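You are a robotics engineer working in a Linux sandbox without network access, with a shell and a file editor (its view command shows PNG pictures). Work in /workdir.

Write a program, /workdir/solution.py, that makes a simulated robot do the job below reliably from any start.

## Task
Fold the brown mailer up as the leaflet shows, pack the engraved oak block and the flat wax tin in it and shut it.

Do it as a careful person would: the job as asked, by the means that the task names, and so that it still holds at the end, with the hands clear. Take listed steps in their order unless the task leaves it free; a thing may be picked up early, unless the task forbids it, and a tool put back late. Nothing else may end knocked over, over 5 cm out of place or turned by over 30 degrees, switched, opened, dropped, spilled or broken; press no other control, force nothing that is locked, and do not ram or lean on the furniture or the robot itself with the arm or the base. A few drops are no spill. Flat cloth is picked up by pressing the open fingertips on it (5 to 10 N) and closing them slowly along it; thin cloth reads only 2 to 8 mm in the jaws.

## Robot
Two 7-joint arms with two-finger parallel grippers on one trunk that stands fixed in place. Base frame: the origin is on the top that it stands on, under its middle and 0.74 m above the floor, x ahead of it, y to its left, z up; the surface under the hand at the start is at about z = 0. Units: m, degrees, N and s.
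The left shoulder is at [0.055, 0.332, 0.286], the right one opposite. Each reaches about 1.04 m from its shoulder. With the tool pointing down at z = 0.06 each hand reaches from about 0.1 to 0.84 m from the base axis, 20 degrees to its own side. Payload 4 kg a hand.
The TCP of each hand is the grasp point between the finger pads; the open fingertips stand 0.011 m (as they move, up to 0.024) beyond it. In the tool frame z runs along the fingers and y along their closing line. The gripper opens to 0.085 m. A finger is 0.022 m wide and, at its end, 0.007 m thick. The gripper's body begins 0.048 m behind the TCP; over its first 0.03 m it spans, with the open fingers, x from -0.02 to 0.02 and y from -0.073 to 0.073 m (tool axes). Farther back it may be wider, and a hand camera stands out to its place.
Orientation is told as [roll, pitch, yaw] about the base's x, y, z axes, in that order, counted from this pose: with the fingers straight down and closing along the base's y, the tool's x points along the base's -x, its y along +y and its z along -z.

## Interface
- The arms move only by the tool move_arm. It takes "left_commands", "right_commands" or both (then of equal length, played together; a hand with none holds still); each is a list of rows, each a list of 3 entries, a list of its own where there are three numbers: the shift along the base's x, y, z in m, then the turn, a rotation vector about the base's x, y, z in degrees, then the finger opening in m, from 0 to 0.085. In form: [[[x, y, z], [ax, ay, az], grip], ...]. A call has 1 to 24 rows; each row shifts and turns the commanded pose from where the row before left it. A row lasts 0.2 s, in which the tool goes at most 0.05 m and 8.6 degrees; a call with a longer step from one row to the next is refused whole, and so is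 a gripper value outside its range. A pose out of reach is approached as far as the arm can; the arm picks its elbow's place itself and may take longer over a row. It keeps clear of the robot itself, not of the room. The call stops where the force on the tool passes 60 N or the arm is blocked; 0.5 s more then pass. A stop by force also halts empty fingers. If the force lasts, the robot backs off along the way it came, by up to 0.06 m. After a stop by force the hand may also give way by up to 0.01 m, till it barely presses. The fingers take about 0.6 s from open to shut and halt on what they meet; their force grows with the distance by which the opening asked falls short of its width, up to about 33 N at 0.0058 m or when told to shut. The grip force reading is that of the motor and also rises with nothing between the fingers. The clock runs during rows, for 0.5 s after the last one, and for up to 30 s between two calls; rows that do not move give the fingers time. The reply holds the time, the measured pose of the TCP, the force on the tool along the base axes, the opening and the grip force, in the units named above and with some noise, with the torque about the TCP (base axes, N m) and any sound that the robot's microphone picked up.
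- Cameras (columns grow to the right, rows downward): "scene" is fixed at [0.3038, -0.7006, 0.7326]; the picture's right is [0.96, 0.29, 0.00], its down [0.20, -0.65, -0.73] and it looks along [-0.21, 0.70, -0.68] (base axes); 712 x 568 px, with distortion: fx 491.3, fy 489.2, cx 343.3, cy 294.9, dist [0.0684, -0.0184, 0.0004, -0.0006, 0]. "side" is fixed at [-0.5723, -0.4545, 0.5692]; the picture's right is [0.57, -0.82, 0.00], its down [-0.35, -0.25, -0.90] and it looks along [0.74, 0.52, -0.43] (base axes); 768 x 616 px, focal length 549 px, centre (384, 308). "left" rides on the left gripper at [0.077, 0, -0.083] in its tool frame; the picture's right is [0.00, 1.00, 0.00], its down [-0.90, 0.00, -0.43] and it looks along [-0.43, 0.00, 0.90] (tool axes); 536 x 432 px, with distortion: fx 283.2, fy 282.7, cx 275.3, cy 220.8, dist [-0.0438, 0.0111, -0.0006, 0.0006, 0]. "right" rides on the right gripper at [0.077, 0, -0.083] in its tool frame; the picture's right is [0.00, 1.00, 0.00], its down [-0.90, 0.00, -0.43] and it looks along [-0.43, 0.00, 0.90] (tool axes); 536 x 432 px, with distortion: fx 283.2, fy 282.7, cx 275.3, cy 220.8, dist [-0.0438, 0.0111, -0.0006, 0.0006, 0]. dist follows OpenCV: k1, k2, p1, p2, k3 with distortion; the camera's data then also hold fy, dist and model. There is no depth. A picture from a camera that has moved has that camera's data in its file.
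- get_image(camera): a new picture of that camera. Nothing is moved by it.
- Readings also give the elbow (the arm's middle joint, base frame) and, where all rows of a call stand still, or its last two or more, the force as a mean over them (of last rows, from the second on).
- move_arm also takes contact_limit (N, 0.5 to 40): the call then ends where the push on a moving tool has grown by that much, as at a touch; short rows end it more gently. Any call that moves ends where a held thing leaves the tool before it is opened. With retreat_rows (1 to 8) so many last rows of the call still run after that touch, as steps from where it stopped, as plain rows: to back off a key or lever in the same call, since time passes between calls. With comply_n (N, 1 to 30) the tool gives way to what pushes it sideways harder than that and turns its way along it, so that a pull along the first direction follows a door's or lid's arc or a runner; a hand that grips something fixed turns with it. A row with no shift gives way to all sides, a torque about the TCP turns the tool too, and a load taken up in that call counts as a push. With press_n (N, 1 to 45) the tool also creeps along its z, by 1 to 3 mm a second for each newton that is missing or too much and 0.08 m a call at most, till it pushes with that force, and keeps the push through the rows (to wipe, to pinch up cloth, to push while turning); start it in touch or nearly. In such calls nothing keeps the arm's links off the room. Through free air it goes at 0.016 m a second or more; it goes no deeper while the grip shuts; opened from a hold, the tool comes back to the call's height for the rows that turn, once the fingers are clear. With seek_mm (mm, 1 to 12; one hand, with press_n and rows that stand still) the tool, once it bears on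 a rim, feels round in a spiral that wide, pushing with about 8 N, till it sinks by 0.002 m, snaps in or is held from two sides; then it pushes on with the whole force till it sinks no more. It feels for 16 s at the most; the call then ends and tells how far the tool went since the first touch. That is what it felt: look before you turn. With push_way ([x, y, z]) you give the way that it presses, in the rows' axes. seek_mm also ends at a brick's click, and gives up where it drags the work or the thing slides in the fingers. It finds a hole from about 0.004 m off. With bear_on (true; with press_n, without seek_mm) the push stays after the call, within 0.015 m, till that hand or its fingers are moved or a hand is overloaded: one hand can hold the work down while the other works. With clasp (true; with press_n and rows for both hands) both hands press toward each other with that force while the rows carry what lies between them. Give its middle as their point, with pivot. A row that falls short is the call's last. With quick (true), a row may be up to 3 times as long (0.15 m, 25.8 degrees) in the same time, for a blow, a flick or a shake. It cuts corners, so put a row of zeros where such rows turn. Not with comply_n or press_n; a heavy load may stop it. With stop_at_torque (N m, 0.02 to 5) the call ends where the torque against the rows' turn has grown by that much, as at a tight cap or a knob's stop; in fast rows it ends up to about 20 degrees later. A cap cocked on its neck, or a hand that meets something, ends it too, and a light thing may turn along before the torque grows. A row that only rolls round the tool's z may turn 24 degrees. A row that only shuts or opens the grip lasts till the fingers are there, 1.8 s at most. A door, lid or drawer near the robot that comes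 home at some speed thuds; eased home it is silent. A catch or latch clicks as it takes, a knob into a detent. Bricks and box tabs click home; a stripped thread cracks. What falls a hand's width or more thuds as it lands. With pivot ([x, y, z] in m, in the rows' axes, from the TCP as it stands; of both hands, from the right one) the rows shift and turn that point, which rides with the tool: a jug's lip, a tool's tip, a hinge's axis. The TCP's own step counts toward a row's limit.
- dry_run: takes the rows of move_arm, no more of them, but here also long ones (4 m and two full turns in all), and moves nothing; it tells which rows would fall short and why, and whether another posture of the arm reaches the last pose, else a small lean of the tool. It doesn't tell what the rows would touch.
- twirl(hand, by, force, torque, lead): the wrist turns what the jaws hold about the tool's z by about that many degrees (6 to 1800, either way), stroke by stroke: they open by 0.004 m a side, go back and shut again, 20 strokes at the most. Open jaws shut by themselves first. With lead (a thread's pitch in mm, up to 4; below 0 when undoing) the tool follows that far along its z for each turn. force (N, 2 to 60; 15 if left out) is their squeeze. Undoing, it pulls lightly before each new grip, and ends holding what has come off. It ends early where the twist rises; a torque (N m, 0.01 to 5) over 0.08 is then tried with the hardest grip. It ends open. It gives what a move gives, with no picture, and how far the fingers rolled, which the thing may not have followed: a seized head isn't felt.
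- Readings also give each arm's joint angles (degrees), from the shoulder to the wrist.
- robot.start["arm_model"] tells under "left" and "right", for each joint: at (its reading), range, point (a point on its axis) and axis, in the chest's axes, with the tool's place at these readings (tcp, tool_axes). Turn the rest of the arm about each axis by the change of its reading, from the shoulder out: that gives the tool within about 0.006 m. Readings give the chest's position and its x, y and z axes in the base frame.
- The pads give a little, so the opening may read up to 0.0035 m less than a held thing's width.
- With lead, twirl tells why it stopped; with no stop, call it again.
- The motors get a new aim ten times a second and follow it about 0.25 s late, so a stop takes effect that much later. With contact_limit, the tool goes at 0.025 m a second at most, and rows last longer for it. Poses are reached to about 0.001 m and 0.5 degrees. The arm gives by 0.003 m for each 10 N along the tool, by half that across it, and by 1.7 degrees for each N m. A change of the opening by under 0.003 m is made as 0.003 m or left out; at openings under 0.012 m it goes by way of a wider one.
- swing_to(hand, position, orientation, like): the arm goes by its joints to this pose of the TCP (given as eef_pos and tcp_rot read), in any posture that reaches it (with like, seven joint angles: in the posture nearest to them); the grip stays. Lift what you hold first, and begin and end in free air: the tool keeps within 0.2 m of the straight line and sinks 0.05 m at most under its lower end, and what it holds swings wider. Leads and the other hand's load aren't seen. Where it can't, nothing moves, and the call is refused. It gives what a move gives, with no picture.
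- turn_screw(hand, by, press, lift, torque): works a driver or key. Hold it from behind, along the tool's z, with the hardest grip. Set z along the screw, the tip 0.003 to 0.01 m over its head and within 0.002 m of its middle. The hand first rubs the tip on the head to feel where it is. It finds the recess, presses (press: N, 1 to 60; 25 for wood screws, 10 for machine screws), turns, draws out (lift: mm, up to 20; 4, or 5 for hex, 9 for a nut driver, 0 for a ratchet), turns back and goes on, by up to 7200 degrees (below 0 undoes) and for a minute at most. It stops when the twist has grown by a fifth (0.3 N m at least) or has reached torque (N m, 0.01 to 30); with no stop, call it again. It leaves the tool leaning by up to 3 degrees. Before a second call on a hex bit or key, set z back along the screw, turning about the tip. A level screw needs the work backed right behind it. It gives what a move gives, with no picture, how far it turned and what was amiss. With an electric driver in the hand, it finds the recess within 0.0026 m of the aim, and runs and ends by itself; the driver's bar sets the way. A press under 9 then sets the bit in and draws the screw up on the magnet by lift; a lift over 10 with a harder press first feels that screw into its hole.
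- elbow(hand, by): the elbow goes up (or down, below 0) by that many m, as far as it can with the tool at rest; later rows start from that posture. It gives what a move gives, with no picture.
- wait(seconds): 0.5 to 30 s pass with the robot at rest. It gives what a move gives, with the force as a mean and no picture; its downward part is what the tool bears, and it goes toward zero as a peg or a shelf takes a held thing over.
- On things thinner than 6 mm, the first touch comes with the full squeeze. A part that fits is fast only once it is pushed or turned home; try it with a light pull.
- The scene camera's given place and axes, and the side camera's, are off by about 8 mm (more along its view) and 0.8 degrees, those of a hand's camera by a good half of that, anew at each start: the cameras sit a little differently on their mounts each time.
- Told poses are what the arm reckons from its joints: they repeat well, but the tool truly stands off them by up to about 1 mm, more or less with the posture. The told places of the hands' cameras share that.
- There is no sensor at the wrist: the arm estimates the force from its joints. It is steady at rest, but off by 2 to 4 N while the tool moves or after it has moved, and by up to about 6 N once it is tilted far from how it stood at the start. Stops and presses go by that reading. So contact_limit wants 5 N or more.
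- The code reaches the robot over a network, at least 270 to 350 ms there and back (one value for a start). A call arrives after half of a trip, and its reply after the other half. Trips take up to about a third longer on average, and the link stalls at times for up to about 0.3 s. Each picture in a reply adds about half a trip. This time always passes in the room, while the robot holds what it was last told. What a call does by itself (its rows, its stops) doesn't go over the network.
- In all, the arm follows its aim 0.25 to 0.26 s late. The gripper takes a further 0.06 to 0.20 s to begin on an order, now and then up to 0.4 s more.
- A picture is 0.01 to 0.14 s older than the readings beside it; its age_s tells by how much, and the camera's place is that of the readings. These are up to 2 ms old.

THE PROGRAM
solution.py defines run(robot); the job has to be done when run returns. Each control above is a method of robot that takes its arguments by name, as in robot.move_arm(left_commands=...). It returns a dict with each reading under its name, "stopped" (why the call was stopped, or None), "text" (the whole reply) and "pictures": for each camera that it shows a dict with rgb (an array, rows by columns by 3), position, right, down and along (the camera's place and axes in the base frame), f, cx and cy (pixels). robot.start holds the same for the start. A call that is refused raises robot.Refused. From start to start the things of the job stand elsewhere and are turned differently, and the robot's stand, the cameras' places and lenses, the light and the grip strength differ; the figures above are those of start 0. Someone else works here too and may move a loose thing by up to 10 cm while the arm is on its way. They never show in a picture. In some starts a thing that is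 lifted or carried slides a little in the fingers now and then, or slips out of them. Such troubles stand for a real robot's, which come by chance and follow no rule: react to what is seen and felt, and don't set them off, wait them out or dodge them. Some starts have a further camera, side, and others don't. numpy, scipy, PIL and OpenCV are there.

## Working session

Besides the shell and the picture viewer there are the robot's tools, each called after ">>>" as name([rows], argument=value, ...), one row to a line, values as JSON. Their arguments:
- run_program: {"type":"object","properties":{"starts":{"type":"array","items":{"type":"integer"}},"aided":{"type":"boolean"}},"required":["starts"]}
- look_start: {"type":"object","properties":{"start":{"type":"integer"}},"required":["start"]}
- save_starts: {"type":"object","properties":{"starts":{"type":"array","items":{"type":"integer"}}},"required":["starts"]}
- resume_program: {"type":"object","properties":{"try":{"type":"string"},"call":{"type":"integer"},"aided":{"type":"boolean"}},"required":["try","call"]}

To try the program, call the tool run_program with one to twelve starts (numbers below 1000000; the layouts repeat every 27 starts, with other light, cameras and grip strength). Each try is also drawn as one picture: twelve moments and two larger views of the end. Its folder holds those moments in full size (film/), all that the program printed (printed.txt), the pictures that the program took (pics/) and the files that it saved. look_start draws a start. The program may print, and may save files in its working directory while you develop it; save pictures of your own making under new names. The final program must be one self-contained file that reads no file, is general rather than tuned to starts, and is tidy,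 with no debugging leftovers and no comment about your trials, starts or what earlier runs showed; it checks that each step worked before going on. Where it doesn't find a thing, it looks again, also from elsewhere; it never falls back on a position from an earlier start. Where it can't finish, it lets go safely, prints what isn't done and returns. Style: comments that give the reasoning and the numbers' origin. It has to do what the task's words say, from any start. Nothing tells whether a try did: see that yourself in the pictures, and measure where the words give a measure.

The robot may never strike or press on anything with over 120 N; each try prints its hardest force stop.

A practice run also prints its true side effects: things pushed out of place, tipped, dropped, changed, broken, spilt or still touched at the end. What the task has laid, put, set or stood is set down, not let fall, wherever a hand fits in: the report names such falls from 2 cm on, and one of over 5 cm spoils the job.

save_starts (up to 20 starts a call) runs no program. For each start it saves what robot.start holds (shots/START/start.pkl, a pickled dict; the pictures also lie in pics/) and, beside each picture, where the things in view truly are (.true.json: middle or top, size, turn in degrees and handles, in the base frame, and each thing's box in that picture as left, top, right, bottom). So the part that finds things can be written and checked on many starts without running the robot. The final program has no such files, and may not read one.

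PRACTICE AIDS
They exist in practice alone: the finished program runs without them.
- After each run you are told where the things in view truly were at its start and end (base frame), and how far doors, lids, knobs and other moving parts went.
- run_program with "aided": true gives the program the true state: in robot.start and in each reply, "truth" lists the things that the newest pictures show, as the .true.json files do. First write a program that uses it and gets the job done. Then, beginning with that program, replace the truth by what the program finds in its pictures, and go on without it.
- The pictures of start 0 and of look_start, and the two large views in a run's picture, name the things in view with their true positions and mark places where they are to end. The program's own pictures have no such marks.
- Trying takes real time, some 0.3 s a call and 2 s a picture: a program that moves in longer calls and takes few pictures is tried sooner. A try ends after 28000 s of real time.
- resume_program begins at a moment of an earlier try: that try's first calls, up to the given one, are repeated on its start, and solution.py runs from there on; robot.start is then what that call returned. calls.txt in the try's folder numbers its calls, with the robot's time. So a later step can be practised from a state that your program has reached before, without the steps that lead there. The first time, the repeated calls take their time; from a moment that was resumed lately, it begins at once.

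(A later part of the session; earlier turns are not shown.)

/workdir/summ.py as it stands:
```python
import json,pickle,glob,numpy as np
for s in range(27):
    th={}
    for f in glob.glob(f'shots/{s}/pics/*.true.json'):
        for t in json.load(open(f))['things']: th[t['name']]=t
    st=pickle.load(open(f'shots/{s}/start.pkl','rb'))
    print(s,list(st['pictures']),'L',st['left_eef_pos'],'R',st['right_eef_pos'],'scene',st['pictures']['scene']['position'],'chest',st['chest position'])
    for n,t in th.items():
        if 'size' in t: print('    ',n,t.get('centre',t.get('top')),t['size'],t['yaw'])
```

View /workdir/v/a.png

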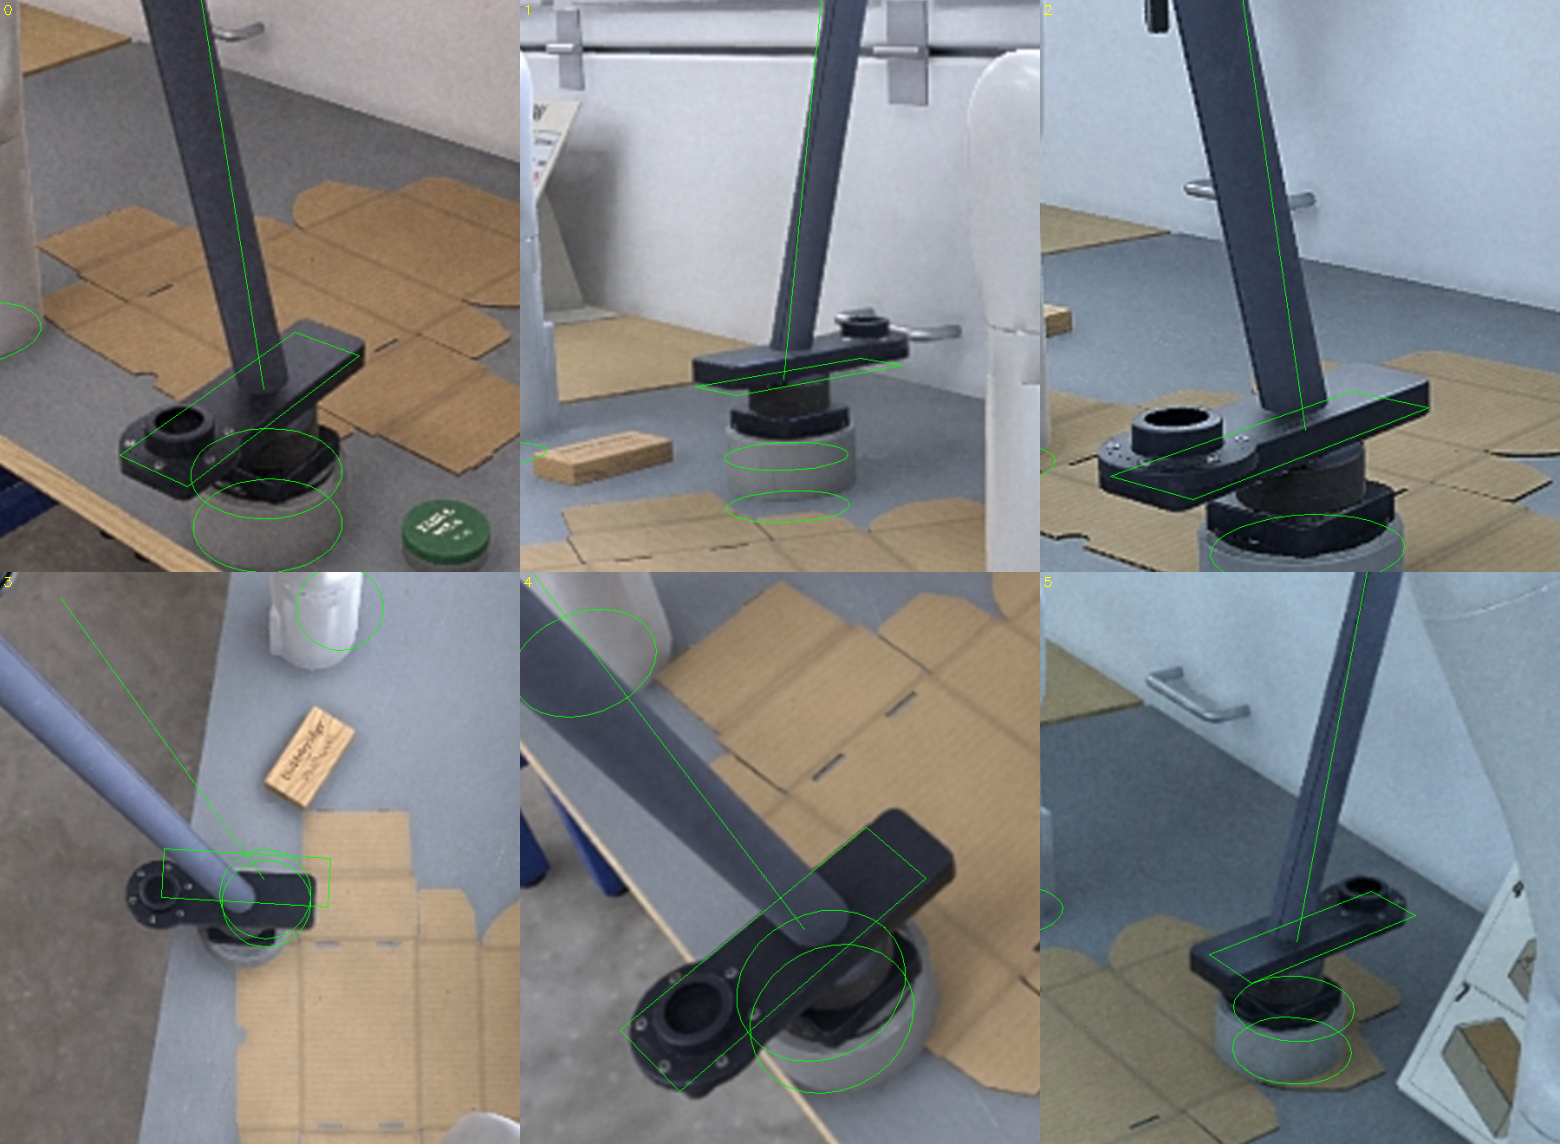

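```bash
cd /workdir; ls; ls runs; cat lib0.py; cat lib1.py; cat solution.py | tail -60
```

```text
geo.py
lib0.py
lib1.py
mast.py
mont.py
pics
rect.py
runs
shots
solution.py
start0
summ.py
top.py
v
003_start0
004_start18
005_start18
006_start18
007_start18
008_start18
009_start18
010_start18
011_start18
012_start18
013_start22
014_start22
import numpy as np, cv2, time
from scipy.spatial.transform import Rotation as Rot
R0=np.diag([-1.,1.,-1.])
def rpy2R(r): return Rot.from_euler('xyz',r,degrees=True).as_matrix()@R0
def R2rpy(R): return Rot.from_matrix(R@R0.T).as_euler('xyz',degrees=True)
def unit(v):
    v=np.asarray(v,float); return v/np.linalg.norm(v)
def rotv(v): return Rot.from_rotvec(np.asarray(v,float),degrees=True).as_matrix()
class Bot:
    def __init__(s,robot):
        s.r=robot; s.last=robot.start
        s.p={h:np.array(s.last[h+'_eef_pos']) for h in('left','right')}
        s.R={h:rpy2R(s.last[h+'_tcp_rot']) for h in('left','right')}
        s.g={h:min(.085,s.last[h+'_grip_width']) for h in('left','right')}
    def sync(s,h):
        s.p[h]=np.array(s.last[h+'_eef_pos']); s.R[h]=rpy2R(s.last[h+'_tcp_rot'])
    def go(s,h,p=None,R=None,g=None,step=.04,astep=8,**kw):
        p=s.p[h] if p is None else np.asarray(p,float); R=s.R[h] if R is None else R
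        g=s.g[h] if g is None else g
        d=p-s.p[h]; rv=Rot.from_matrix(R@s.R[h].T).as_rotvec(degrees=True)
        n=int(max(1,np.ceil(np.linalg.norm(d)/step),np.ceil(np.linalg.norm(rv)/astep)))
        rows=[[list(d/n),list(rv/n),g]]*n
        for i in range(0,n,24):
            s.last=s.r.move_arm(**{h+'_commands':rows[i:i+24]},**kw)
            if s.last['stopped']:
                s.sync(h); s.g[h]=g; return s.last
        s.p[h],s.R[h],s.g[h]=p,R,g
        return s.last
    def look(s,h,cam,at,hint):
        # tool pose that puts the camera at cam looking at `at`; hint = picture's right
        a=unit(np.subtract(at,cam)); r=unit(hint-a*np.dot(hint,a)); d=np.cross(a,r)
        C=np.array([[0,1,0],[-.9023,0,-.431],[-.431,0,.9023]]).T
        R=np.array([r,d,a]).T@C.T
        return s.go(h,np.array(cam)-R@np.array([.077,0,-.083]),R)
def frame(z,y):
    z=unit(z); y=unit(np.asarray(y,float)-z*np.dot(y,z)); return np.array([np.cross(y,z),y,z]).T
SHORT={'brown mailer':'base'}
def truth(robot,cams=('scene',),pr=True):
    th={}
    for c in cams:
        r=robot.get_image(camera=c)
        t=r['truth']
        for x in (t['things'] if isinstance(t,dict) else t): th[x['name']]=x
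    if pr:
        m=th.get('brown mailer')
        print('TRUTH',(m['centre'],m['yaw'],m['tilt']) if m else None,{k[13:]:v['now'] for k,v in th.items() if 'now' in v})
    return th
def st(b,h,tag=''):
    r=b.last
    print(tag,h,'t',r['t'],r[h+'_eef_pos'],r[h+'_tcp_rot'],'F',r[h+'_force'],'g',r[h+'_grip_width'],r['stopped'] or '',[l for l in r['text'].split('\n') if 'reach' in l or 'sound' in l or 'heard' in l])
class Frame:
    def __init__(s,c,ang):
        s.c=np.array([c[0],c[1],0.]); s.R=rotv([0,0,ang])
    def P(s,u,v,z): return s.c+s.R@np.array([u,v,z])/1000
    def inv(s,p): return s.R.T@(np.asarray(p)-s.c)*1000
def mframe(th):
    m=th['brown mailer']; return Frame(m['centre'],m['yaw']+90)
def tip(b,M,h,p,z=None,y=None,L=.024,**kw):
    R=b.R[h] if z is None else M.R@frame(z,y)
    return b.go(h,M.P(*p)-R[:,2]*L,R,**kw)
def tst(b,M,h,tag='',L=.024):
    r=b.last; R=rpy2R(r[h+'_tcp_rot'])
    print(tag,h,'t',r['t'],np.round(M.inv(np.array(r[h+'_eef_pos'])+R[:,2]*L),1),'F',np.round(M.R.T@r[h+'_force'],1),'g',r[h+'_grip_width'],r['stopped'] or '',[l for l in r['text'].split('\n')[15:] if 'chest' not in l and 'joint' not in l and 'elbow' not in l or 'reach' in l])
def tst(b,M,h,tag='',L=.024):
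    r=b.last; R=rpy2R(r[h+'_tcp_rot'])
    np.set_printoptions(suppress=True)
    ex=[l[:110] for l in r['text'].split('\n') if not l.startswith(('t:','left_','right_','chest','stopped')) and 'joints allow' not in l]
    print(tag,h[0],r['t'],np.round(M.inv(np.array(r[h+'_eef_pos'])+R[:,2]*L),1),'F',np.round(M.R.T@r[h+'_force'],1),'g',r[h+'_grip_width'],'STOP' if r['stopped'] else '',ex or '')
def truth(robot,cams=('scene',),pr=True,tag=''):
    th={}
    for c in cams:
        r=robot.get_image(camera=c)
        for x in r['truth']: th[x['name']]=x
    if pr:
        m=th.get('brown mailer')
        print('TRUTH',tag,(m['centre'],m['yaw'],m['tilt']) if m else None,{k[13:]:v['now'] for k,v in th.items() if abs(v.get('now',0))>.5})
    return th
def path(b,M,h,pts,L=.024,step=.012,astep=6,g=None,**kw):
    # pts: list of (p) or (p,z,y)
    rows=[];p0=b.p[h];R0_=b.R[h];g=b.g[h] if g is None else g
    for q in pts:
        if np.ndim(q[0])==0: R=R0_;t=q
        else: t=q[0];R=M.R@frame(q[1],q[2])
        t1=M.P(*t); t0=p0+R0_[:,2]*L
        rv=Rot.from_matrix(R@R0_.T).as_rotvec(degrees=True)
        n=int(max(1,np.ceil(np.linalg.norm(t1-t0)/step),np.ceil(np.linalg.norm(rv)/astep)))
        Rs=R0_
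        for i in range(1,n+1):
            Ri=rotv(rv*i/n)@Rs; p=t0+(t1-t0)*i/n-Ri[:,2]*L
            rows.append([list(p-p0),list(rv/n),g]); p0=p
        R0_=R
    for i in range(0,len(rows),24):
        b.last=b.r.move_arm(**{h+'_commands':rows[i:i+24]},**kw)
        if b.last['stopped']:
            b.sync(h); b.g[h]=g; return b.last
    b.p[h],b.R[h],b.g[h]=p0,R0_,g
sind=lambda a:np.sin(np.radians(a))
cosd=lambda a:np.cos(np.radians(a))
def tst(b,M,h,tag='',L=.024):
    r=b.last; R=rpy2R(r[h+'_tcp_rot'])
    print(tag,h,'t',r['t'],np.round(M.inv(np.array(r[h+'_eef_pos'])+R[:,2]*L),1),'F',np.round(M.R.T@r[h+'_force'],1),'g',r[h+'_grip_width'],r['stopped'] or '',[l for l in r['text'].split('\n')[15:] if 'chest' not in l and 'joint' not in l and 'elbow' not in l or 'reach' in l])
def tst(b,M,h,tag='',L=.024):
    r=b.last; R=rpy2R(r[h+'_tcp_rot'])
    np.set_printoptions(suppress=True)
    ex=[l[:110] for l in r['text'].split('\n') if not l.startswith(('t:','left_','right_','chest','stopped')) and 'joints allow' not in l]
    print(tag,h[0],r['t'],np.round(M.inv(np.array(r[h+'_eef_pos'])+R[:,2]*L),1),'F',np.round(M.R.T@r[h+'_force'],1),'g',r[h+'_grip_width'],'STOP' if r['stopped'] else '',ex or '')
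def truth(robot,cams=('scene',),pr=True,tag=''):
    th={}
    for c in cams:
        r=robot.get_image(camera=c)
        for x in r['truth']: th[x['name']]=x
    if pr:
        m=th.get('brown mailer')
        print('TRUTH',tag,(m['centre'],m['yaw'],m['tilt']) if m else None,{k[13:]:v['now'] for k,v in th.items() if abs(v.get('now',0))>.5})
    return th
def path(b,M,h,pts,L=.024,step=.012,astep=6,g=None,**kw):
    # pts: list of (p) or (p,z,y)
    rows=[];p0=b.p[h];R0_=b.R[h];g=b.g[h] if g is None else g
    for q in pts:
        if np.ndim(q[0])==0: R=R0_;t=q
        else: t=q[0];R=M.R@frame(q[1],q[2])
        t1=M.P(*t); t0=p0+R0_[:,2]*L
        rv=Rot.from_matrix(R@R0_.T).as_rotvec(degrees=True)
        n=int(max(1,np.ceil(np.linalg.norm(t1-t0)/step),np.ceil(np.linalg.norm(rv)/astep)))
        Rs=R0_
        for i in range(1,n+1):
            Ri=rotv(rv*i/n)@Rs; p=t0+(t1-t0)*i/n-Ri[:,2]*L
            rows.append([list(p-p0),list(rv/n),g]); p0=p
        R0_=R
    for i in range(0,len(rows),24):
        b.last=b.r.move_arm(**{h+'_commands':rows[i:i+24]},**kw)
        if b.last['stopped']:
            b.sync(h); b.g[h]=g; return b.last
    b.p[h],b.R[h],b.g[h]=p0,R0_,g
sind=lambda a:np.sin(np.radians(a))
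cosd=lambda a:np.cos(np.radians(a))
def run(robot):
    b=Bot(robot)
    M=Frame((.197,.122),184)
    def drag(tag,z,y,g,L,dz,du,step):
        th=truth(robot,('right',),pr=False); M=mframe(th); c0=np.array(th['brown mailer']['centre'])
        tip(b,M,'right',(0,0,25),z,y,g=g,L=L)
        tip(b,M,'right',(0,0,-5),L=L,contact_limit=6)
        z0=M.inv(b.p['right']+b.R['right'][:,2]*L)[2]
        tip(b,M,'right',(0,0,z0-dz),L=L); f0=np.array(b.last['right_force'])
        tip(b,M,'right',(du,0,z0-dz),L=L,step=step); f1=np.array(b.last['right_force'])
        tip(b,M,'right',(du,0,40),L=L)
        th=truth(robot,('right',),pr=False)
        print(tag,'z0',round(z0,1),f0,f1,'moved',np.round(M.inv(th['brown mailer']['centre'])),'of',du)
    D=[0,0,-1];Y=[0,-1,0]
    drag('open light',D,Y,.085,.011,1,40,.01)
    drag('open hard',D,Y,.085,.011,7,-40,.01)
    drag('open slow',D,Y,.085,.011,3,40,.002)
    drag('open fast',D,Y,.085,.011,3,-40,.04)
    drag('closed',D,Y,0,.024,3,40,.01)
    drag('closed tilt x',[.3,0,-1],Y,0,.024,3,-40,.01)
    drag('closed tilt y',[0,-.3,-1],Y,0,.024,3,40,.01)
    drag('60',D,Y,.06,.018,3,-40,.01)
```

```bash
cd /workdir; python3 summ.py; cat geo.py; cat rect.py; cat mont.py; cat top.py
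```

```text
0 ['scene', 'right', 'left', 'side'] L [0.1688, 0.6626, 0.3246] R [0.3726, 0.0521, 0.2922] scene [ 0.3038 -0.7006  0.7326] chest [0.0, 0.0001, 0.286]
     brown mailer [0.201, 0.155, 0.002] [0.206, 0.123, 0.003] -99.0
     engraved oak block [0.17, 0.595, 0.01] [0.1, 0.052, 0.019] 96.0
     brown mailer inside [0.205, 0.154, 0.003] [0.162, 0.096] -99.0
     flat wax tin [0.037, -0.109, 0.01] [0.055, 0.055, 0.02] -10.0
     mailer leaflet [0.431, -0.262, 0.133] [0.42, 0.193, 0.265] -95.0
1 ['scene', 'right', 'left', 'side'] L [0.462, 0.4234, 0.2343] R [0.376, -0.0158, 0.3338] scene [-0.2146 -0.4732  0.9319] chest [0.0, -0.0001, 0.2858]
     brown mailer [0.137, 0.046, 0.002] [0.206, 0.123, 0.003] -87.0
     engraved oak block [0.353, 0.367, 0.01] [0.1, 0.052, 0.019] -67.0
     brown mailer inside [0.141, 0.046, 0.003] [0.162, 0.096] -87.0
     flat wax tin [0.255, -0.182, 0.01] [0.055, 0.055, 0.02] -105.0
     mailer leaflet [0.437, -0.311, 0.133] [0.42, 0.193, 0.265] -93.0
2 ['scene', 'right', 'left', 'side'] L [0.0641, 0.8014, 0.2437] R [0.374, 0.0403, 0.3133] scene [-0.9398 -0.7748  1.1445] chest [-0.0001, -0.0, 0.286]
     brown mailer [0.188, 0.133, 0.002] [0.206, 0.123, 0.003] -83.0
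     engraved oak block [0.115, 0.637, 0.01] [0.1, 0.052, 0.019] -56.0
     brown mailer inside [0.192, 0.134, 0.003] [0.162, 0.096] -83.0
     flat wax tin [0.15, -0.185, 0.01] [0.055, 0.055, 0.02] -171.0
     mailer leaflet [0.432, -0.22, 0.133] [0.42, 0.193, 0.265] -98.0
3 ['scene', 'right', 'left', 'side'] L [0.3742, -0.0401, 0.3389] R [0.4472, -0.5692, 0.309] scene [0.8282 0.8883 1.5503] chest [-0.0001, -0.0, 0.2857]
     brown mailer [0.196, -0.142, 0.002] [0.206, 0.123, 0.003] 109.0
     engraved oak block [0.207, -0.478, 0.01] [0.1, 0.052, 0.019] -158.0
     brown mailer inside [0.192, -0.143, 0.003] [0.162, 0.096] 109.0
     flat wax tin [0.05, 0.234, 0.01] [0.055, 0.055, 0.02] -102.0
4 ['scene', 'right', 'left', 'side'] L [0.0624, 0.6766, 0.3292] R [0.3715, 0.0592, 0.2883] scene [1.2094 1.0318 1.3035] chest [-0.0, -0.0, 0.2859]
     brown mailer [0.21, 0.18, 0.002] [0.206, 0.123, 0.003] 66.0
     engraved oak block [0.07, -0.149, 0.01] [0.1, 0.052, 0.019] -175.0
     brown mailer inside [0.207, 0.182, 0.003] [0.162, 0.096] 66.0
     flat wax tin [0.14, 0.617, 0.01] [0.055, 0.055, 0.02] 138.0
     mailer leaflet [-0.107, 0.618, 0.133] [0.42, 0.193, 0.265] 82.0
5 ['scene', 'right', 'left', 'side'] L [0.3729, -0.0492, 0.3206] R [0.3921, -0.4897, 0.303] scene [0.6313 0.6953 0.6494] chest [-0.0001, -0.0001, 0.2858]
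     brown mailer [0.173, -0.08, 0.002] [0.206, 0.123, 0.003] 88.0
     engraved oak block [0.209, -0.435, 0.01] [0.1, 0.052, 0.019] -59.0
     brown mailer inside [0.169, -0.08, 0.003] [0.162, 0.096] 88.0
     flat wax tin [0.084, 0.156, 0.01] [0.055, 0.055, 0.02] 90.0
6 ['scene', 'right', 'left', 'side'] L [0.4974, 0.5647, 0.2392] R [0.375, 0.0218, 0.3095] scene [-0.3571  0.7463  1.2243] chest [0.0001, 0.0, 0.286]
     brown mailer [0.116, 0.157, 0.002] [0.206, 0.123, 0.003] -90.0
     engraved oak block [0.272, 0.565, 0.01] [0.1, 0.052, 0.019] -87.0
     brown mailer inside [0.12, 0.157, 0.003] [0.162, 0.096] -90.0
     flat wax tin [0.156, -0.213, 0.01] [0.055, 0.055, 0.02] -157.0
     mailer leaflet [0.428, -0.216, 0.133] [0.42, 0.193, 0.265] -95.0
7 ['scene', 'right', 'left', 'side'] L [0.3738, -0.0396, 0.2448] R [0.4062, -0.5243, 0.2955] scene [ 0.0624 -0.374   1.5114] chest [-0.0001, -0.0001, 0.2858]
     brown mailer [0.126, -0.115, 0.002] [0.206, 0.123, 0.003] -87.0
     engraved oak block [0.062, 0.181, 0.01] [0.1, 0.052, 0.019] 60.0
     brown mailer inside [0.13, -0.115, 0.003] [0.162, 0.096] -87.0
     flat wax tin [0.195, -0.444, 0.01] [0.055, 0.055, 0.02] -146.0
     mailer leaflet [0.382, -0.574, 0.133] [0.42, 0.193, 0.265] -96.0
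8 ['scene', 'right', 'left', 'side'] L [0.065, 0.8021, 0.2827] R [0.3717, 0.0565, 0.3225] scene [-0.9015 -0.7285  1.3399] chest [0.0001, 0.0001, 0.2858]
     brown mailer [0.201, 0.117, 0.002] [0.206, 0.123, 0.003] -117.0
     engraved oak block [0.173, 0.425, 0.01] [0.1, 0.052, 0.019] -132.0
     brown mailer inside [0.204, 0.115, 0.003] [0.162, 0.096] -117.0
     flat wax tin [0.242, -0.147, 0.01] [0.055, 0.055, 0.02] -178.0
9 ['scene', 'right', 'left', 'side'] L [0.0648, 0.8015, 0.2874] R [0.3724, 0.0522, 0.2766] scene [-0.9363 -0.8117  1.1363] chest [-0.0001, -0.0001, 0.2858]
     brown mailer [0.169, 0.159, 0.002] [0.206, 0.123, 0.003] -77.0
     engraved oak block [0.145, 0.552, 0.01] [0.1, 0.052, 0.019] 86.0
     brown mailer inside [0.173, 0.16, 0.003] [0.162, 0.096] -77.0
     flat wax tin [0.121, -0.228, 0.01] [0.055, 0.055, 0.02] 85.0
     mailer leaflet [0.441, -0.226, 0.133] [0.42, 0.193, 0.265] -96.0
10 ['scene', 'right', 'left', 'side'] L [0.5416, -0.0446, 0.2972] R [0.0641, -0.8005, 0.2816] scene [0.9998 1.1416 1.2711] chest [-0.0, -0.0, 0.286]
     brown mailer [0.205, -0.094, 0.002] [0.206, 0.123, 0.003] 63.0
     engraved oak block [0.194, -0.449, 0.01] [0.1, 0.052, 0.019] -10.0
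     brown mailer inside [0.201, -0.092, 0.003] [0.162, 0.096] 63.0
     flat wax tin [0.151, 0.205, 0.01] [0.055, 0.055, 0.02] -43.0
11 ['scene', 'right', 'left', 'side'] L [0.3723, -0.0531, 0.294] R [0.4408, -0.4556, 0.3178] scene [-0.2401  0.4021  0.6448] chest [-0.0002, -0.0, 0.2859]
     brown mailer [0.145, -0.119, 0.002] [0.206, 0.123, 0.003] -105.0
     engraved oak block [0.335, 0.081, 0.01] [0.1, 0.052, 0.019] 127.0
     brown mailer inside [0.148, -0.12, 0.003] [0.162, 0.096] -105.0
     flat wax tin [0.059, -0.544, 0.01] [0.055, 0.055, 0.02] 21.0
     mailer leaflet [0.392, -0.576, 0.133] [0.42, 0.193, 0.265] -96.0
12 ['scene', 'right', 'left', 'side'] L [0.5148, 0.5578, 0.264] R [0.3762, 0.0182, 0.3168] scene [ 0.3827 -0.6304  0.9367] chest [-0.0001, 0.0, 0.2857]
     brown mailer [0.195, 0.127, 0.002] [0.206, 0.123, 0.003] -113.0
     engraved oak block [0.276, 0.426, 0.01] [0.1, 0.052, 0.019] 70.0
     brown mailer inside [0.198, 0.125, 0.003] [0.162, 0.096] -113.0
     flat wax tin [0.243, -0.129, 0.01] [0.055, 0.055, 0.02] -27.0
     mailer leaflet [0.441, -0.326, 0.133] [0.42, 0.193, 0.265] -96.0
13 ['scene', 'right', 'left', 'side'] L [0.4316, 0.6163, 0.2581] R [0.3757, 0.017, 0.2316] scene [ 1.083  -0.9559  1.0876] chest [0.0, -0.0, 0.2856]
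     brown mailer [0.171, 0.139, 0.002] [0.206, 0.123, 0.003] 103.0
     engraved oak block [0.059, -0.208, 0.01] [0.1, 0.052, 0.019] 34.0
     brown mailer inside [0.167, 0.139, 0.003] [0.162, 0.096] 103.0
     flat wax tin [0.314, 0.508, 0.01] [0.055, 0.055, 0.02] 35.0
14 ['scene', 'right', 'left', 'side'] L [0.3915, 0.4589, 0.3079] R [0.3767, 0.0094, 0.2875] scene [0.3717 0.9661 0.8189] chest [0.0, 0.0, 0.2859]
     brown mailer [0.142, 0.146, 0.002] [0.206, 0.123, 0.003] 73.0
     engraved oak block [0.201, -0.122, 0.01] [0.1, 0.052, 0.019] 110.0
     brown mailer inside [0.138, 0.147, 0.003] [0.162, 0.096] 73.0
     flat wax tin [0.051, 0.61, 0.01] [0.055, 0.055, 0.02] -121.0
15 ['scene', 'right', 'left', 'side'] L [0.3743, -0.0378, 0.2429] R [0.0644, -0.8006, 0.2779] scene [1.0019 0.782  1.5422] chest [0.0001, 0.0, 0.2859]
     brown mailer [0.207, -0.083, 0.002] [0.206, 0.123, 0.003] 102.0
     engraved oak block [0.185, -0.56, 0.01] [0.1, 0.052, 0.019] -154.0
     brown mailer inside [0.204, -0.084, 0.003] [0.162, 0.096] 102.0
     flat wax tin [0.036, 0.155, 0.01] [0.055, 0.055, 0.02] 46.0
16 ['scene', 'right', 'left', 'side'] L [0.2075, 0.7818, 0.2696] R [0.3755, 0.025, 0.3053] scene [-0.3057 -0.5193  0.9112] chest [-0.0, -0.0, 0.2858]
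     brown mailer [0.153, 0.132, 0.002] [0.206, 0.123, 0.003] -76.0
     engraved oak block [0.171, 0.568, 0.01] [0.1, 0.052, 0.019] -43.0
     brown mailer inside [0.157, 0.133, 0.003] [0.162, 0.096] -76.0
     flat wax tin [0.023, -0.103, 0.01] [0.055, 0.055, 0.02] 105.0
     mailer leaflet [0.433, -0.311, 0.133] [0.42, 0.193, 0.265] -96.0
17 ['scene', 'right', 'left', 'side'] L [0.4193, 0.5003, 0.2894] R [0.3707, 0.0641, 0.3326] scene [-0.2457 -0.4099  0.9205] chest [0.0002, -0.0001, 0.2858]
     brown mailer [0.173, 0.111, 0.002] [0.206, 0.123, 0.003] -82.0
     engraved oak block [0.262, 0.386, 0.01] [0.1, 0.052, 0.019] -89.0
     brown mailer inside [0.177, 0.112, 0.003] [0.162, 0.096] -82.0
     flat wax tin [0.156, -0.222, 0.01] [0.055, 0.055, 0.02] -89.0
18 ['scene', 'right', 'left', 'side'] L [0.4742, 0.4593, 0.2741] R [0.4522, -0.0848, 0.2555] scene [-0.6519 -1.139   1.1922] chest [-0.0, -0.0, 0.2857]
     brown mailer [0.213, 0.086, 0.002] [0.206, 0.123, 0.003] -98.0
     engraved oak block [0.358, 0.3, 0.01] [0.1, 0.052, 0.019] 38.0
     brown mailer inside [0.217, 0.086, 0.003] [0.162, 0.096] -98.0
     flat wax tin [0.078, -0.214, 0.01] [0.055, 0.055, 0.02] -113.0
     mailer leaflet [0.43, -0.322, 0.133] [0.42, 0.193, 0.265] -99.0
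19 ['scene', 'right', 'left', 'side'] L [0.3815, 0.4976, 0.3331] R [0.3752, 0.0292, 0.3237] scene [ 0.2771 -0.7772  0.7327] chest [-0.0001, 0.0002, 0.2857]
     brown mailer [0.2, 0.126, 0.002] [0.206, 0.123, 0.003] -65.0
     engraved oak block [0.181, 0.427, 0.01] [0.1, 0.052, 0.019] 92.0
     brown mailer inside [0.204, 0.128, 0.003] [0.162, 0.096] -65.0
     flat wax tin [0.14, -0.21, 0.01] [0.055, 0.055, 0.02] -27.0
20 ['scene', 'right', 'left', 'side'] L [0.423, 0.6224, 0.2556] R [0.3709, 0.0626, 0.2577] scene [-0.2266 -0.6289  1.2691] chest [0.0001, 0.0001, 0.286]
     brown mailer [0.11, 0.161, 0.002] [0.206, 0.123, 0.003] -91.0
     engraved oak block [0.249, 0.489, 0.01] [0.1, 0.052, 0.019] -36.0
     brown mailer inside [0.114, 0.161, 0.003] [0.162, 0.096] -91.0
     flat wax tin [0.119, -0.151, 0.01] [0.055, 0.055, 0.02] -69.0
     mailer leaflet [0.405, -0.27, 0.133] [0.42, 0.193, 0.265] -97.0
21 ['scene', 'right', 'left', 'side'] L [0.5409, -0.0538, 0.3259] R [0.4052, -0.5821, 0.2858] scene [0.0638 0.6136 0.931 ] chest [-0.0, -0.0001, 0.2858]
     brown mailer [0.12, -0.135, 0.002] [0.206, 0.123, 0.003] 87.0
     engraved oak block [0.221, -0.455, 0.01] [0.1, 0.052, 0.019] -53.0
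     brown mailer inside [0.116, -0.135, 0.003] [0.162, 0.096] 87.0
     flat wax tin [0.212, 0.301, 0.01] [0.055, 0.055, 0.02] -106.0
22 ['scene', 'right', 'left', 'side'] L [0.4311, 0.4553, 0.2593] R [0.3747, 0.0312, 0.2509] scene [0.4175 0.9692 0.6922] chest [0.0001, -0.0, 0.2858]
     brown mailer [0.141, 0.12, 0.002] [0.206, 0.123, 0.003] 96.0
     engraved oak block [0.015, -0.143, 0.01] [0.1, 0.052, 0.019] 27.0
     brown mailer inside [0.137, 0.12, 0.003] [0.162, 0.096] 96.0
     flat wax tin [0.287, 0.48, 0.01] [0.055, 0.055, 0.02] 11.0
23 ['scene', 'right', 'left', 'side'] L [0.4392, 0.5494, 0.3091] R [0.3753, 0.0297, 0.2556] scene [0.3811 1.0829 0.6738] chest [-0.0001, 0.0001, 0.2859]
     brown mailer [0.16, 0.144, 0.002] [0.206, 0.123, 0.003] 108.0
     engraved oak block [0.054, -0.176, 0.01] [0.1, 0.052, 0.019] 43.0
     brown mailer inside [0.156, 0.143, 0.003] [0.162, 0.096] 108.0
     flat wax tin [0.232, 0.455, 0.01] [0.055, 0.055, 0.02] 106.0
24 ['scene', 'right', 'left', 'side'] L [0.4541, 0.5724, 0.2671] R [0.3756, 0.0309, 0.2583] scene [-0.3103 -0.6918  1.1875] chest [-0.0, 0.0001, 0.2857]
     brown mailer [0.176, 0.087, 0.002] [0.206, 0.123, 0.003] -103.0
     engraved oak block [0.175, 0.4, 0.01] [0.1, 0.052, 0.019] -37.0
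     brown mailer inside [0.18, 0.086, 0.003] [0.162, 0.096] -103.0
     flat wax tin [0.221, -0.133, 0.01] [0.055, 0.055, 0.02] -162.0
25 ['scene', 'right', 'left', 'side'] L [0.0621, 0.6771, 0.3369] R [0.3763, 0.0095, 0.3312] scene [-0.5218 -0.986   1.4274] chest [0.0001, -0.0001, 0.2859]
     brown mailer [0.147, 0.16, 0.002] [0.206, 0.123, 0.003] -91.0
     engraved oak block [0.19, 0.494, 0.01] [0.1, 0.052, 0.019] -43.0
     brown mailer inside [0.151, 0.16, 0.003] [0.162, 0.096] -91.0
     flat wax tin [0.101, -0.225, 0.01] [0.055, 0.055, 0.02] -124.0
     mailer leaflet [0.431, -0.317, 0.133] [0.42, 0.193, 0.265] -92.0
26 ['scene', 'right', 'left', 'side'] L [0.0897, 0.7998, 0.253] R [0.3745, 0.0322, 0.279] scene [0.304  1.0604 1.309 ] chest [0.0001, -0.0, 0.2858]
     brown mailer [0.191, 0.086, 0.002] [0.206, 0.123, 0.003] -106.0
     engraved oak block [0.192, 0.543, 0.01] [0.1, 0.052, 0.019] 77.0
     brown mailer inside [0.195, 0.085, 0.003] [0.162, 0.096] -106.0
     flat wax tin [0.205, -0.33, 0.01] [0.055, 0.055, 0.02] -15.0
import json,glob,numpy as np,collections
acc=collections.defaultdict(list)
for s in range(27):
    th={}
    for f in glob.glob(f'shots/{s}/pics/*.true.json'):
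        for t in json.load(open(f))['things']: th[t['name']]=t
    m=th['brown mailer']; c=np.array(m['centre'])
    # refine yaw from parts
    a=np.radians(m['yaw']+90)
    if 'brown mailer tuck flap' in th:
        d=np.array(th['brown mailer tuck flap']['centre'])-c; a=np.arctan2(d[1],d[0])
    else: continue
    R=np.array([[np.cos(a),np.sin(a),0],[-np.sin(a),np.cos(a),0],[0,0,1]])
    c[2]=0
    for n,t in th.items():
        if n.startswith('brown mailer '):
            for k in('centre','pivot','top'):
                if k in t: acc[n[13:],k].append(R@(np.array(t[k])-c))
            if 'handles' in t: acc[n[13:],'handle'].append(R@(np.array(t['handles'][0])-c))
for k in sorted(acc): print(k,len(acc[k]),np.round(np.mean(acc[k],0)*1000,1),np.round(np.std(acc[k],0)*1000,1))
import cv2,json,numpy as np
def load(f):
    c=json.load(open(f+'.json')); c['rgb']=cv2.imread(f+'.png')[:,:,::-1].copy(); return c
def project(c,P):
    P=np.asarray(P,float)-np.array(c['position'])
    x=P@np.array(c['right']);y=P@np.array(c['down']);z=P@np.array(c['along'])
    x=x/z;y=y/z
    if 'dist' in c:
        k1,k2,p1,p2,k3=c['dist']; r=x*x+y*y; g=1+k1*r+k2*r*r+k3*r**3
        x,y=x*g+2*p1*x*y+p2*(r+2*x*x),y*g+p1*(r+2*y*y)+2*p2*x*y
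    return np.stack([c['f']*x+c['cx'],c.get('fy',c['f'])*y+c['cy']],-1)
import sys,cv2,numpy as np
def mont(files,out,cols=3,w=600,labels=None):
    ims=[]
    for i,f in enumerate(files):
        im=cv2.imread(f) if isinstance(f,str) else f
        h=int(im.shape[0]*w/im.shape[1]); im=cv2.resize(im,(w,h),interpolation=cv2.INTER_AREA if w<im.shape[1] else cv2.INTER_CUBIC)
        lab=labels[i] if labels else (f[-34:] if isinstance(f,str) else str(i))
        cv2.putText(im,lab,(3,14),0,0.45,(0,255,255),1)
        ims.append(im)
    H=max(i.shape[0] for i in ims)
    ims=[np.pad(i,((0,H-i.shape[0]),(0,0),(0,0))) for i in ims]
    while len(ims)%cols: ims.append(ims[0]*0)
    cv2.imwrite(out,np.vstack([np.hstack(ims[i:i+cols]) for i in range(0,len(ims),cols)]))
if __name__=='__main__':
    mont(sys.argv[4:],sys.argv[1],int(sys.argv[2]),int(sys.argv[3]))
from rect import *
from mont import mont
import sys
ims=[];lab=[]
for s in map(int,sys.argv[2:]):
    c=load(f'shots/{s}/pics/000_scene')
    k=300
    X,Y=np.meshgrid(np.arange(.7,-.35,-1/k),np.arange(.8,-.8,-1/k),indexing='ij')
    m=project(c,np.stack([X,Y,X*0],-1)).astype(np.float32)
    im=cv2.remap(c['rgb'][:,:,::-1],m[...,0],m[...,1],cv2.INTER_LINEAR)
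    px=lambda x,y:(int((.8-y)*k),int((.7-x)*k))
    for x in np.arange(-.3,.71,.1):
        for y in np.arange(-.8,.81,.1): cv2.circle(im,px(x,y),1,(0,0,255),-1)
    for p in((0,0),(.06,.33),(.06,-.33)): cv2.circle(im,px(*p),int(.047*k),(0,255,0),1)
    cv2.line(im,px(.5,.8),px(.5,-.8),(255,0,0),1)
    ims.append(im);lab.append(str(s))
mont(ims,sys.argv[1],4,480,lab)
```

View /workdir/start0/pics/000_scene.png

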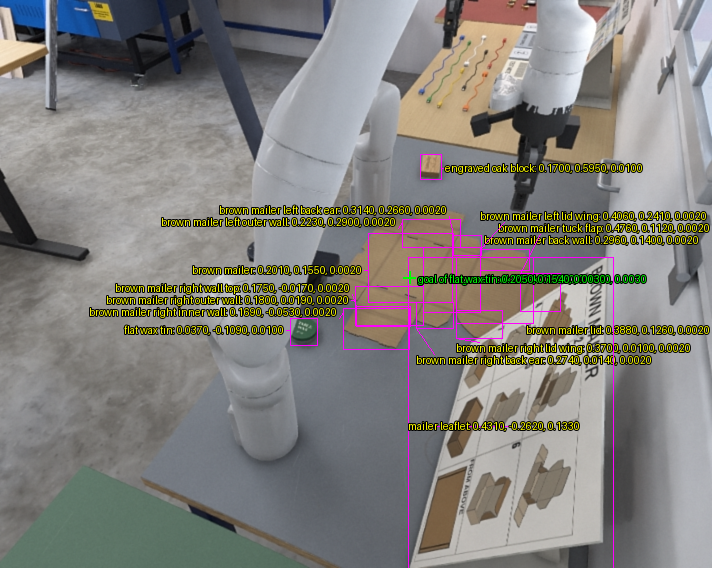

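```bash
cd /workdir; ls v; ls runs/012_start18 runs/012_start18/*; cat runs/012_start18/calls.txt | head -50; cat shots/0/pics/000_scene.true.json | head -c 5000
```

```text
a.png
b.png
runs/012_start18/calls.txt
runs/012_start18/film.png
runs/012_start18/printed.txt
runs/012_start18/solution.py

runs/012_start18:
calls.txt
film
film.png
pics
printed.txt
solution.py

runs/012_start18/film:
00_16s.png
01_21s.png
02_34s.png
03_39s.png
04_45s.png
05_51s.png
06_63s.png
07_70s.png
08_76s.png
09_82s.png
10_125s.png
11_126s.png

runs/012_start18/pics:
048_right.json
048_right.png
051_right.json
051_right.png
053_right.json
053_right.png
056_right.json
056_right.png
058_right.json
058_right.png
061_right.json
061_right.png
063_right.json
063_right.png
066_right.json
066_right.png
068_right.json
068_right.png
071_right.json
071_right.png
073_right.json
073_right.png
076_right.json
076_right.png
079_right.json
079_right.png
082_right.json
082_right.png
1 1.7 s move_arm
2 5.2 s move_arm
3 6.6 s move_arm
4 8.4 s move_arm
5 9.7 s wait
6 12.2 s move_arm
7 13.9 s move_arm
8 15.7 s move_arm
9 17.0 s wait
10 18.1 s move_arm
11 21.5 s move_arm
12 23.2 s move_arm
13 24.2 s move_arm
14 24.5 s get_image
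15 25.7 s move_arm
16 27.9 s move_arm
17 29.2 s move_arm
18 29.5 s get_image
19 30.9 s move_arm
20 31.2 s get_image
21 32.6 s move_arm
22 32.9 s get_image
23 34.3 s move_arm
24 34.6 s get_image
25 35.9 s move_arm
26 36.2 s get_image
27 37.6 s move_arm
28 37.9 s get_image
29 39.3 s move_arm
30 39.6 s get_image
31 41.0 s move_arm
32 41.3 s get_image
33 43.0 s move_arm
34 43.3 s get_image
35 44.9 s move_arm
36 46.3 s move_arm
37 48.9 s move_arm
38 49.2 s get_image
39 51.0 s move_arm
40 51.3 s get_image
41 54.6 s move_arm
42 55.0 s get_image
43 56.9 s move_arm
44 57.2 s get_image
45 61.2 s move_arm
46 61.5 s get_image
47 63.5 s move_arm
48 63.8 s get_image
49 67.3 s move_arm
50 67.6 s get_image
{"time_s": 0.0, "things": [{"name": "brown mailer", "centre": [0.201, 0.155, 0.002], "size": [0.206, 0.123, 0.003], "yaw": -99.0, "tilt": 0, "foot_top_z": [0.0, 0.003], "box": [368, 233, 452, 302]}, {"name": "engraved oak block", "centre": [0.17, 0.595, 0.01], "size": [0.1, 0.052, 0.019], "yaw": 96.0, "tilt": 0, "foot_top_z": [0.0, 0.019], "box": [420, 154, 441, 179]}, {"name": "brown mailer inside", "top": [0.205, 0.154, 0.003], "size": [0.162, 0.096], "yaw": -99.0}, {"name": "flat wax tin", "centre": [0.037, -0.109, 0.01], "size": [0.055, 0.055, 0.02], "yaw": -10.0, "tilt": 0, "foot_top_z": [0.0, 0.02], "box": [290, 318, 317, 345]}, {"name": "brown mailer right lid wing", "centre": [0.37, 0.01, 0.002], "handles": [[0.379, -0.017, 0.002]], "moves": "turns", "axis": [-0.99, 0.15, 0.0], "pivot": [0.372, 0.035, 0.002], "now": 0.0, "shut_open": [90.0, 0.0], "box": [456, 310, 502, 338]}, {"name": "brown mailer lid", "centre": [0.388, 0.126, 0.002], "moves": "turns", "axis": [-0.15, -0.99, 0.0], "pivot": [0.328, 0.135, 0.002], "now": -0.0, "shut_open": [90.0, 0.0], "box": [456, 257, 533, 323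]}, {"name": "brown mailer right back ear", "centre": [0.274, 0.014, 0.002], "handles": [[0.267, -0.007, 0.002]], "moves": "turns", "axis": [-0.99, 0.15, 0.0], "pivot": [0.281, 0.041, 0.002], "now": 0.0, "shut_open": [90.0, 0.0], "box": [416, 302, 453, 328]}, {"name": "brown mailer back wall", "centre": [0.296, 0.14, 0.002], "moves": "turns", "axis": [-0.15, -0.99, 0.0], "pivot": [0.262, 0.145, 0.002], "now": -0.0, "shut_open": [90.0, 0.0], "box": [423, 247, 480, 312]}, {"name": "brown mailer tuck flap", "centre": [0.476, 0.112, 0.002], "handles": [[0.498, 0.108, 0.002]], "moves": "turns", "axis": [-0.15, -0.99, 0.0], "pivot": [0.447, 0.116, 0.002], "now": -0.0, "shut_open": [90.0, 0.0], "box": [520, 273, 560, 311]}, {"name": "brown mailer left lid wing", "centre": [0.406, 0.241, 0.002], "handles": [[0.422, 0.264, 0.002]], "moves": "turns", "axis": [0.99, -0.15, 0.0], "pivot": [0.4, 0.217, 0.002], "now": 0.0, "shut_open": [90.0, 0.0], "box": [480, 249, 529, 270]}, {"name": "brown mailer right outer wall", "centre": [0.18, 0.019, 0.002], "moves": "turns", "axis": [-0.99, 0.15, 0.0], "pivot": [0.186, 0.053, 0.002], "now": 0.0, "shut_open": [90.0, 0.0], "box": [355, 286, 423, 325]}, {"name": "brown mailer right wall top", "centre": [0.175, -0.017, 0.002], "moves": "turns", "axis": [-0.99, 0.15, 0.0], "pivot": [0.175, -0.014, 0.002], "now": 0.0, "shut_open": [90.0, 0.0], "box": [356, 306, 410, 326]}, {"name": "brown mailer left back ear", "centre": [0.314, 0.266, 0.002], "handles": [[0.313, 0.288, 0.002]], "moves": "turns", "axis": [0.99, -0.15, 0.0], "pivot": [0.311, 0.239, 0.002], "now": 0.0, "shut_open": [90.0, 0.0], "box": [453, 235, 481, 255]}, {"name": "brown mailer right inner wall", "centre": [0.169, -0.053, 0.002], "handles": [[0.165, -0.078, 0.002]], "moves": "turns",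 "axis": [-0.99, 0.15, 0.0], "pivot": [0.174, -0.02, 0.002], "now": 0.0, "shut_open": [90.0, 0.0], "box": [343, 308, 409, 349]}, {"name": "mailer leaflet", "centre": [0.431, -0.262, 0.133], "size": [0.42, 0.193, 0.265], "yaw": -95.0, "tilt": 0, "foot_top_z": [0.0, 0.265], "box": [408, 257, 613, 596]}, {"name": "brown mailer left outer wall", "centre": [0.223, 0.29, 0.002], "moves": "turns", "axis": [0.99, -0.15, 0.0], "pivot": [0.217, 0.257, 0.002], "now": 0.0, "shut_open": [90.0, 0.0], "box": [402, 219, 460, 247]}]}
```

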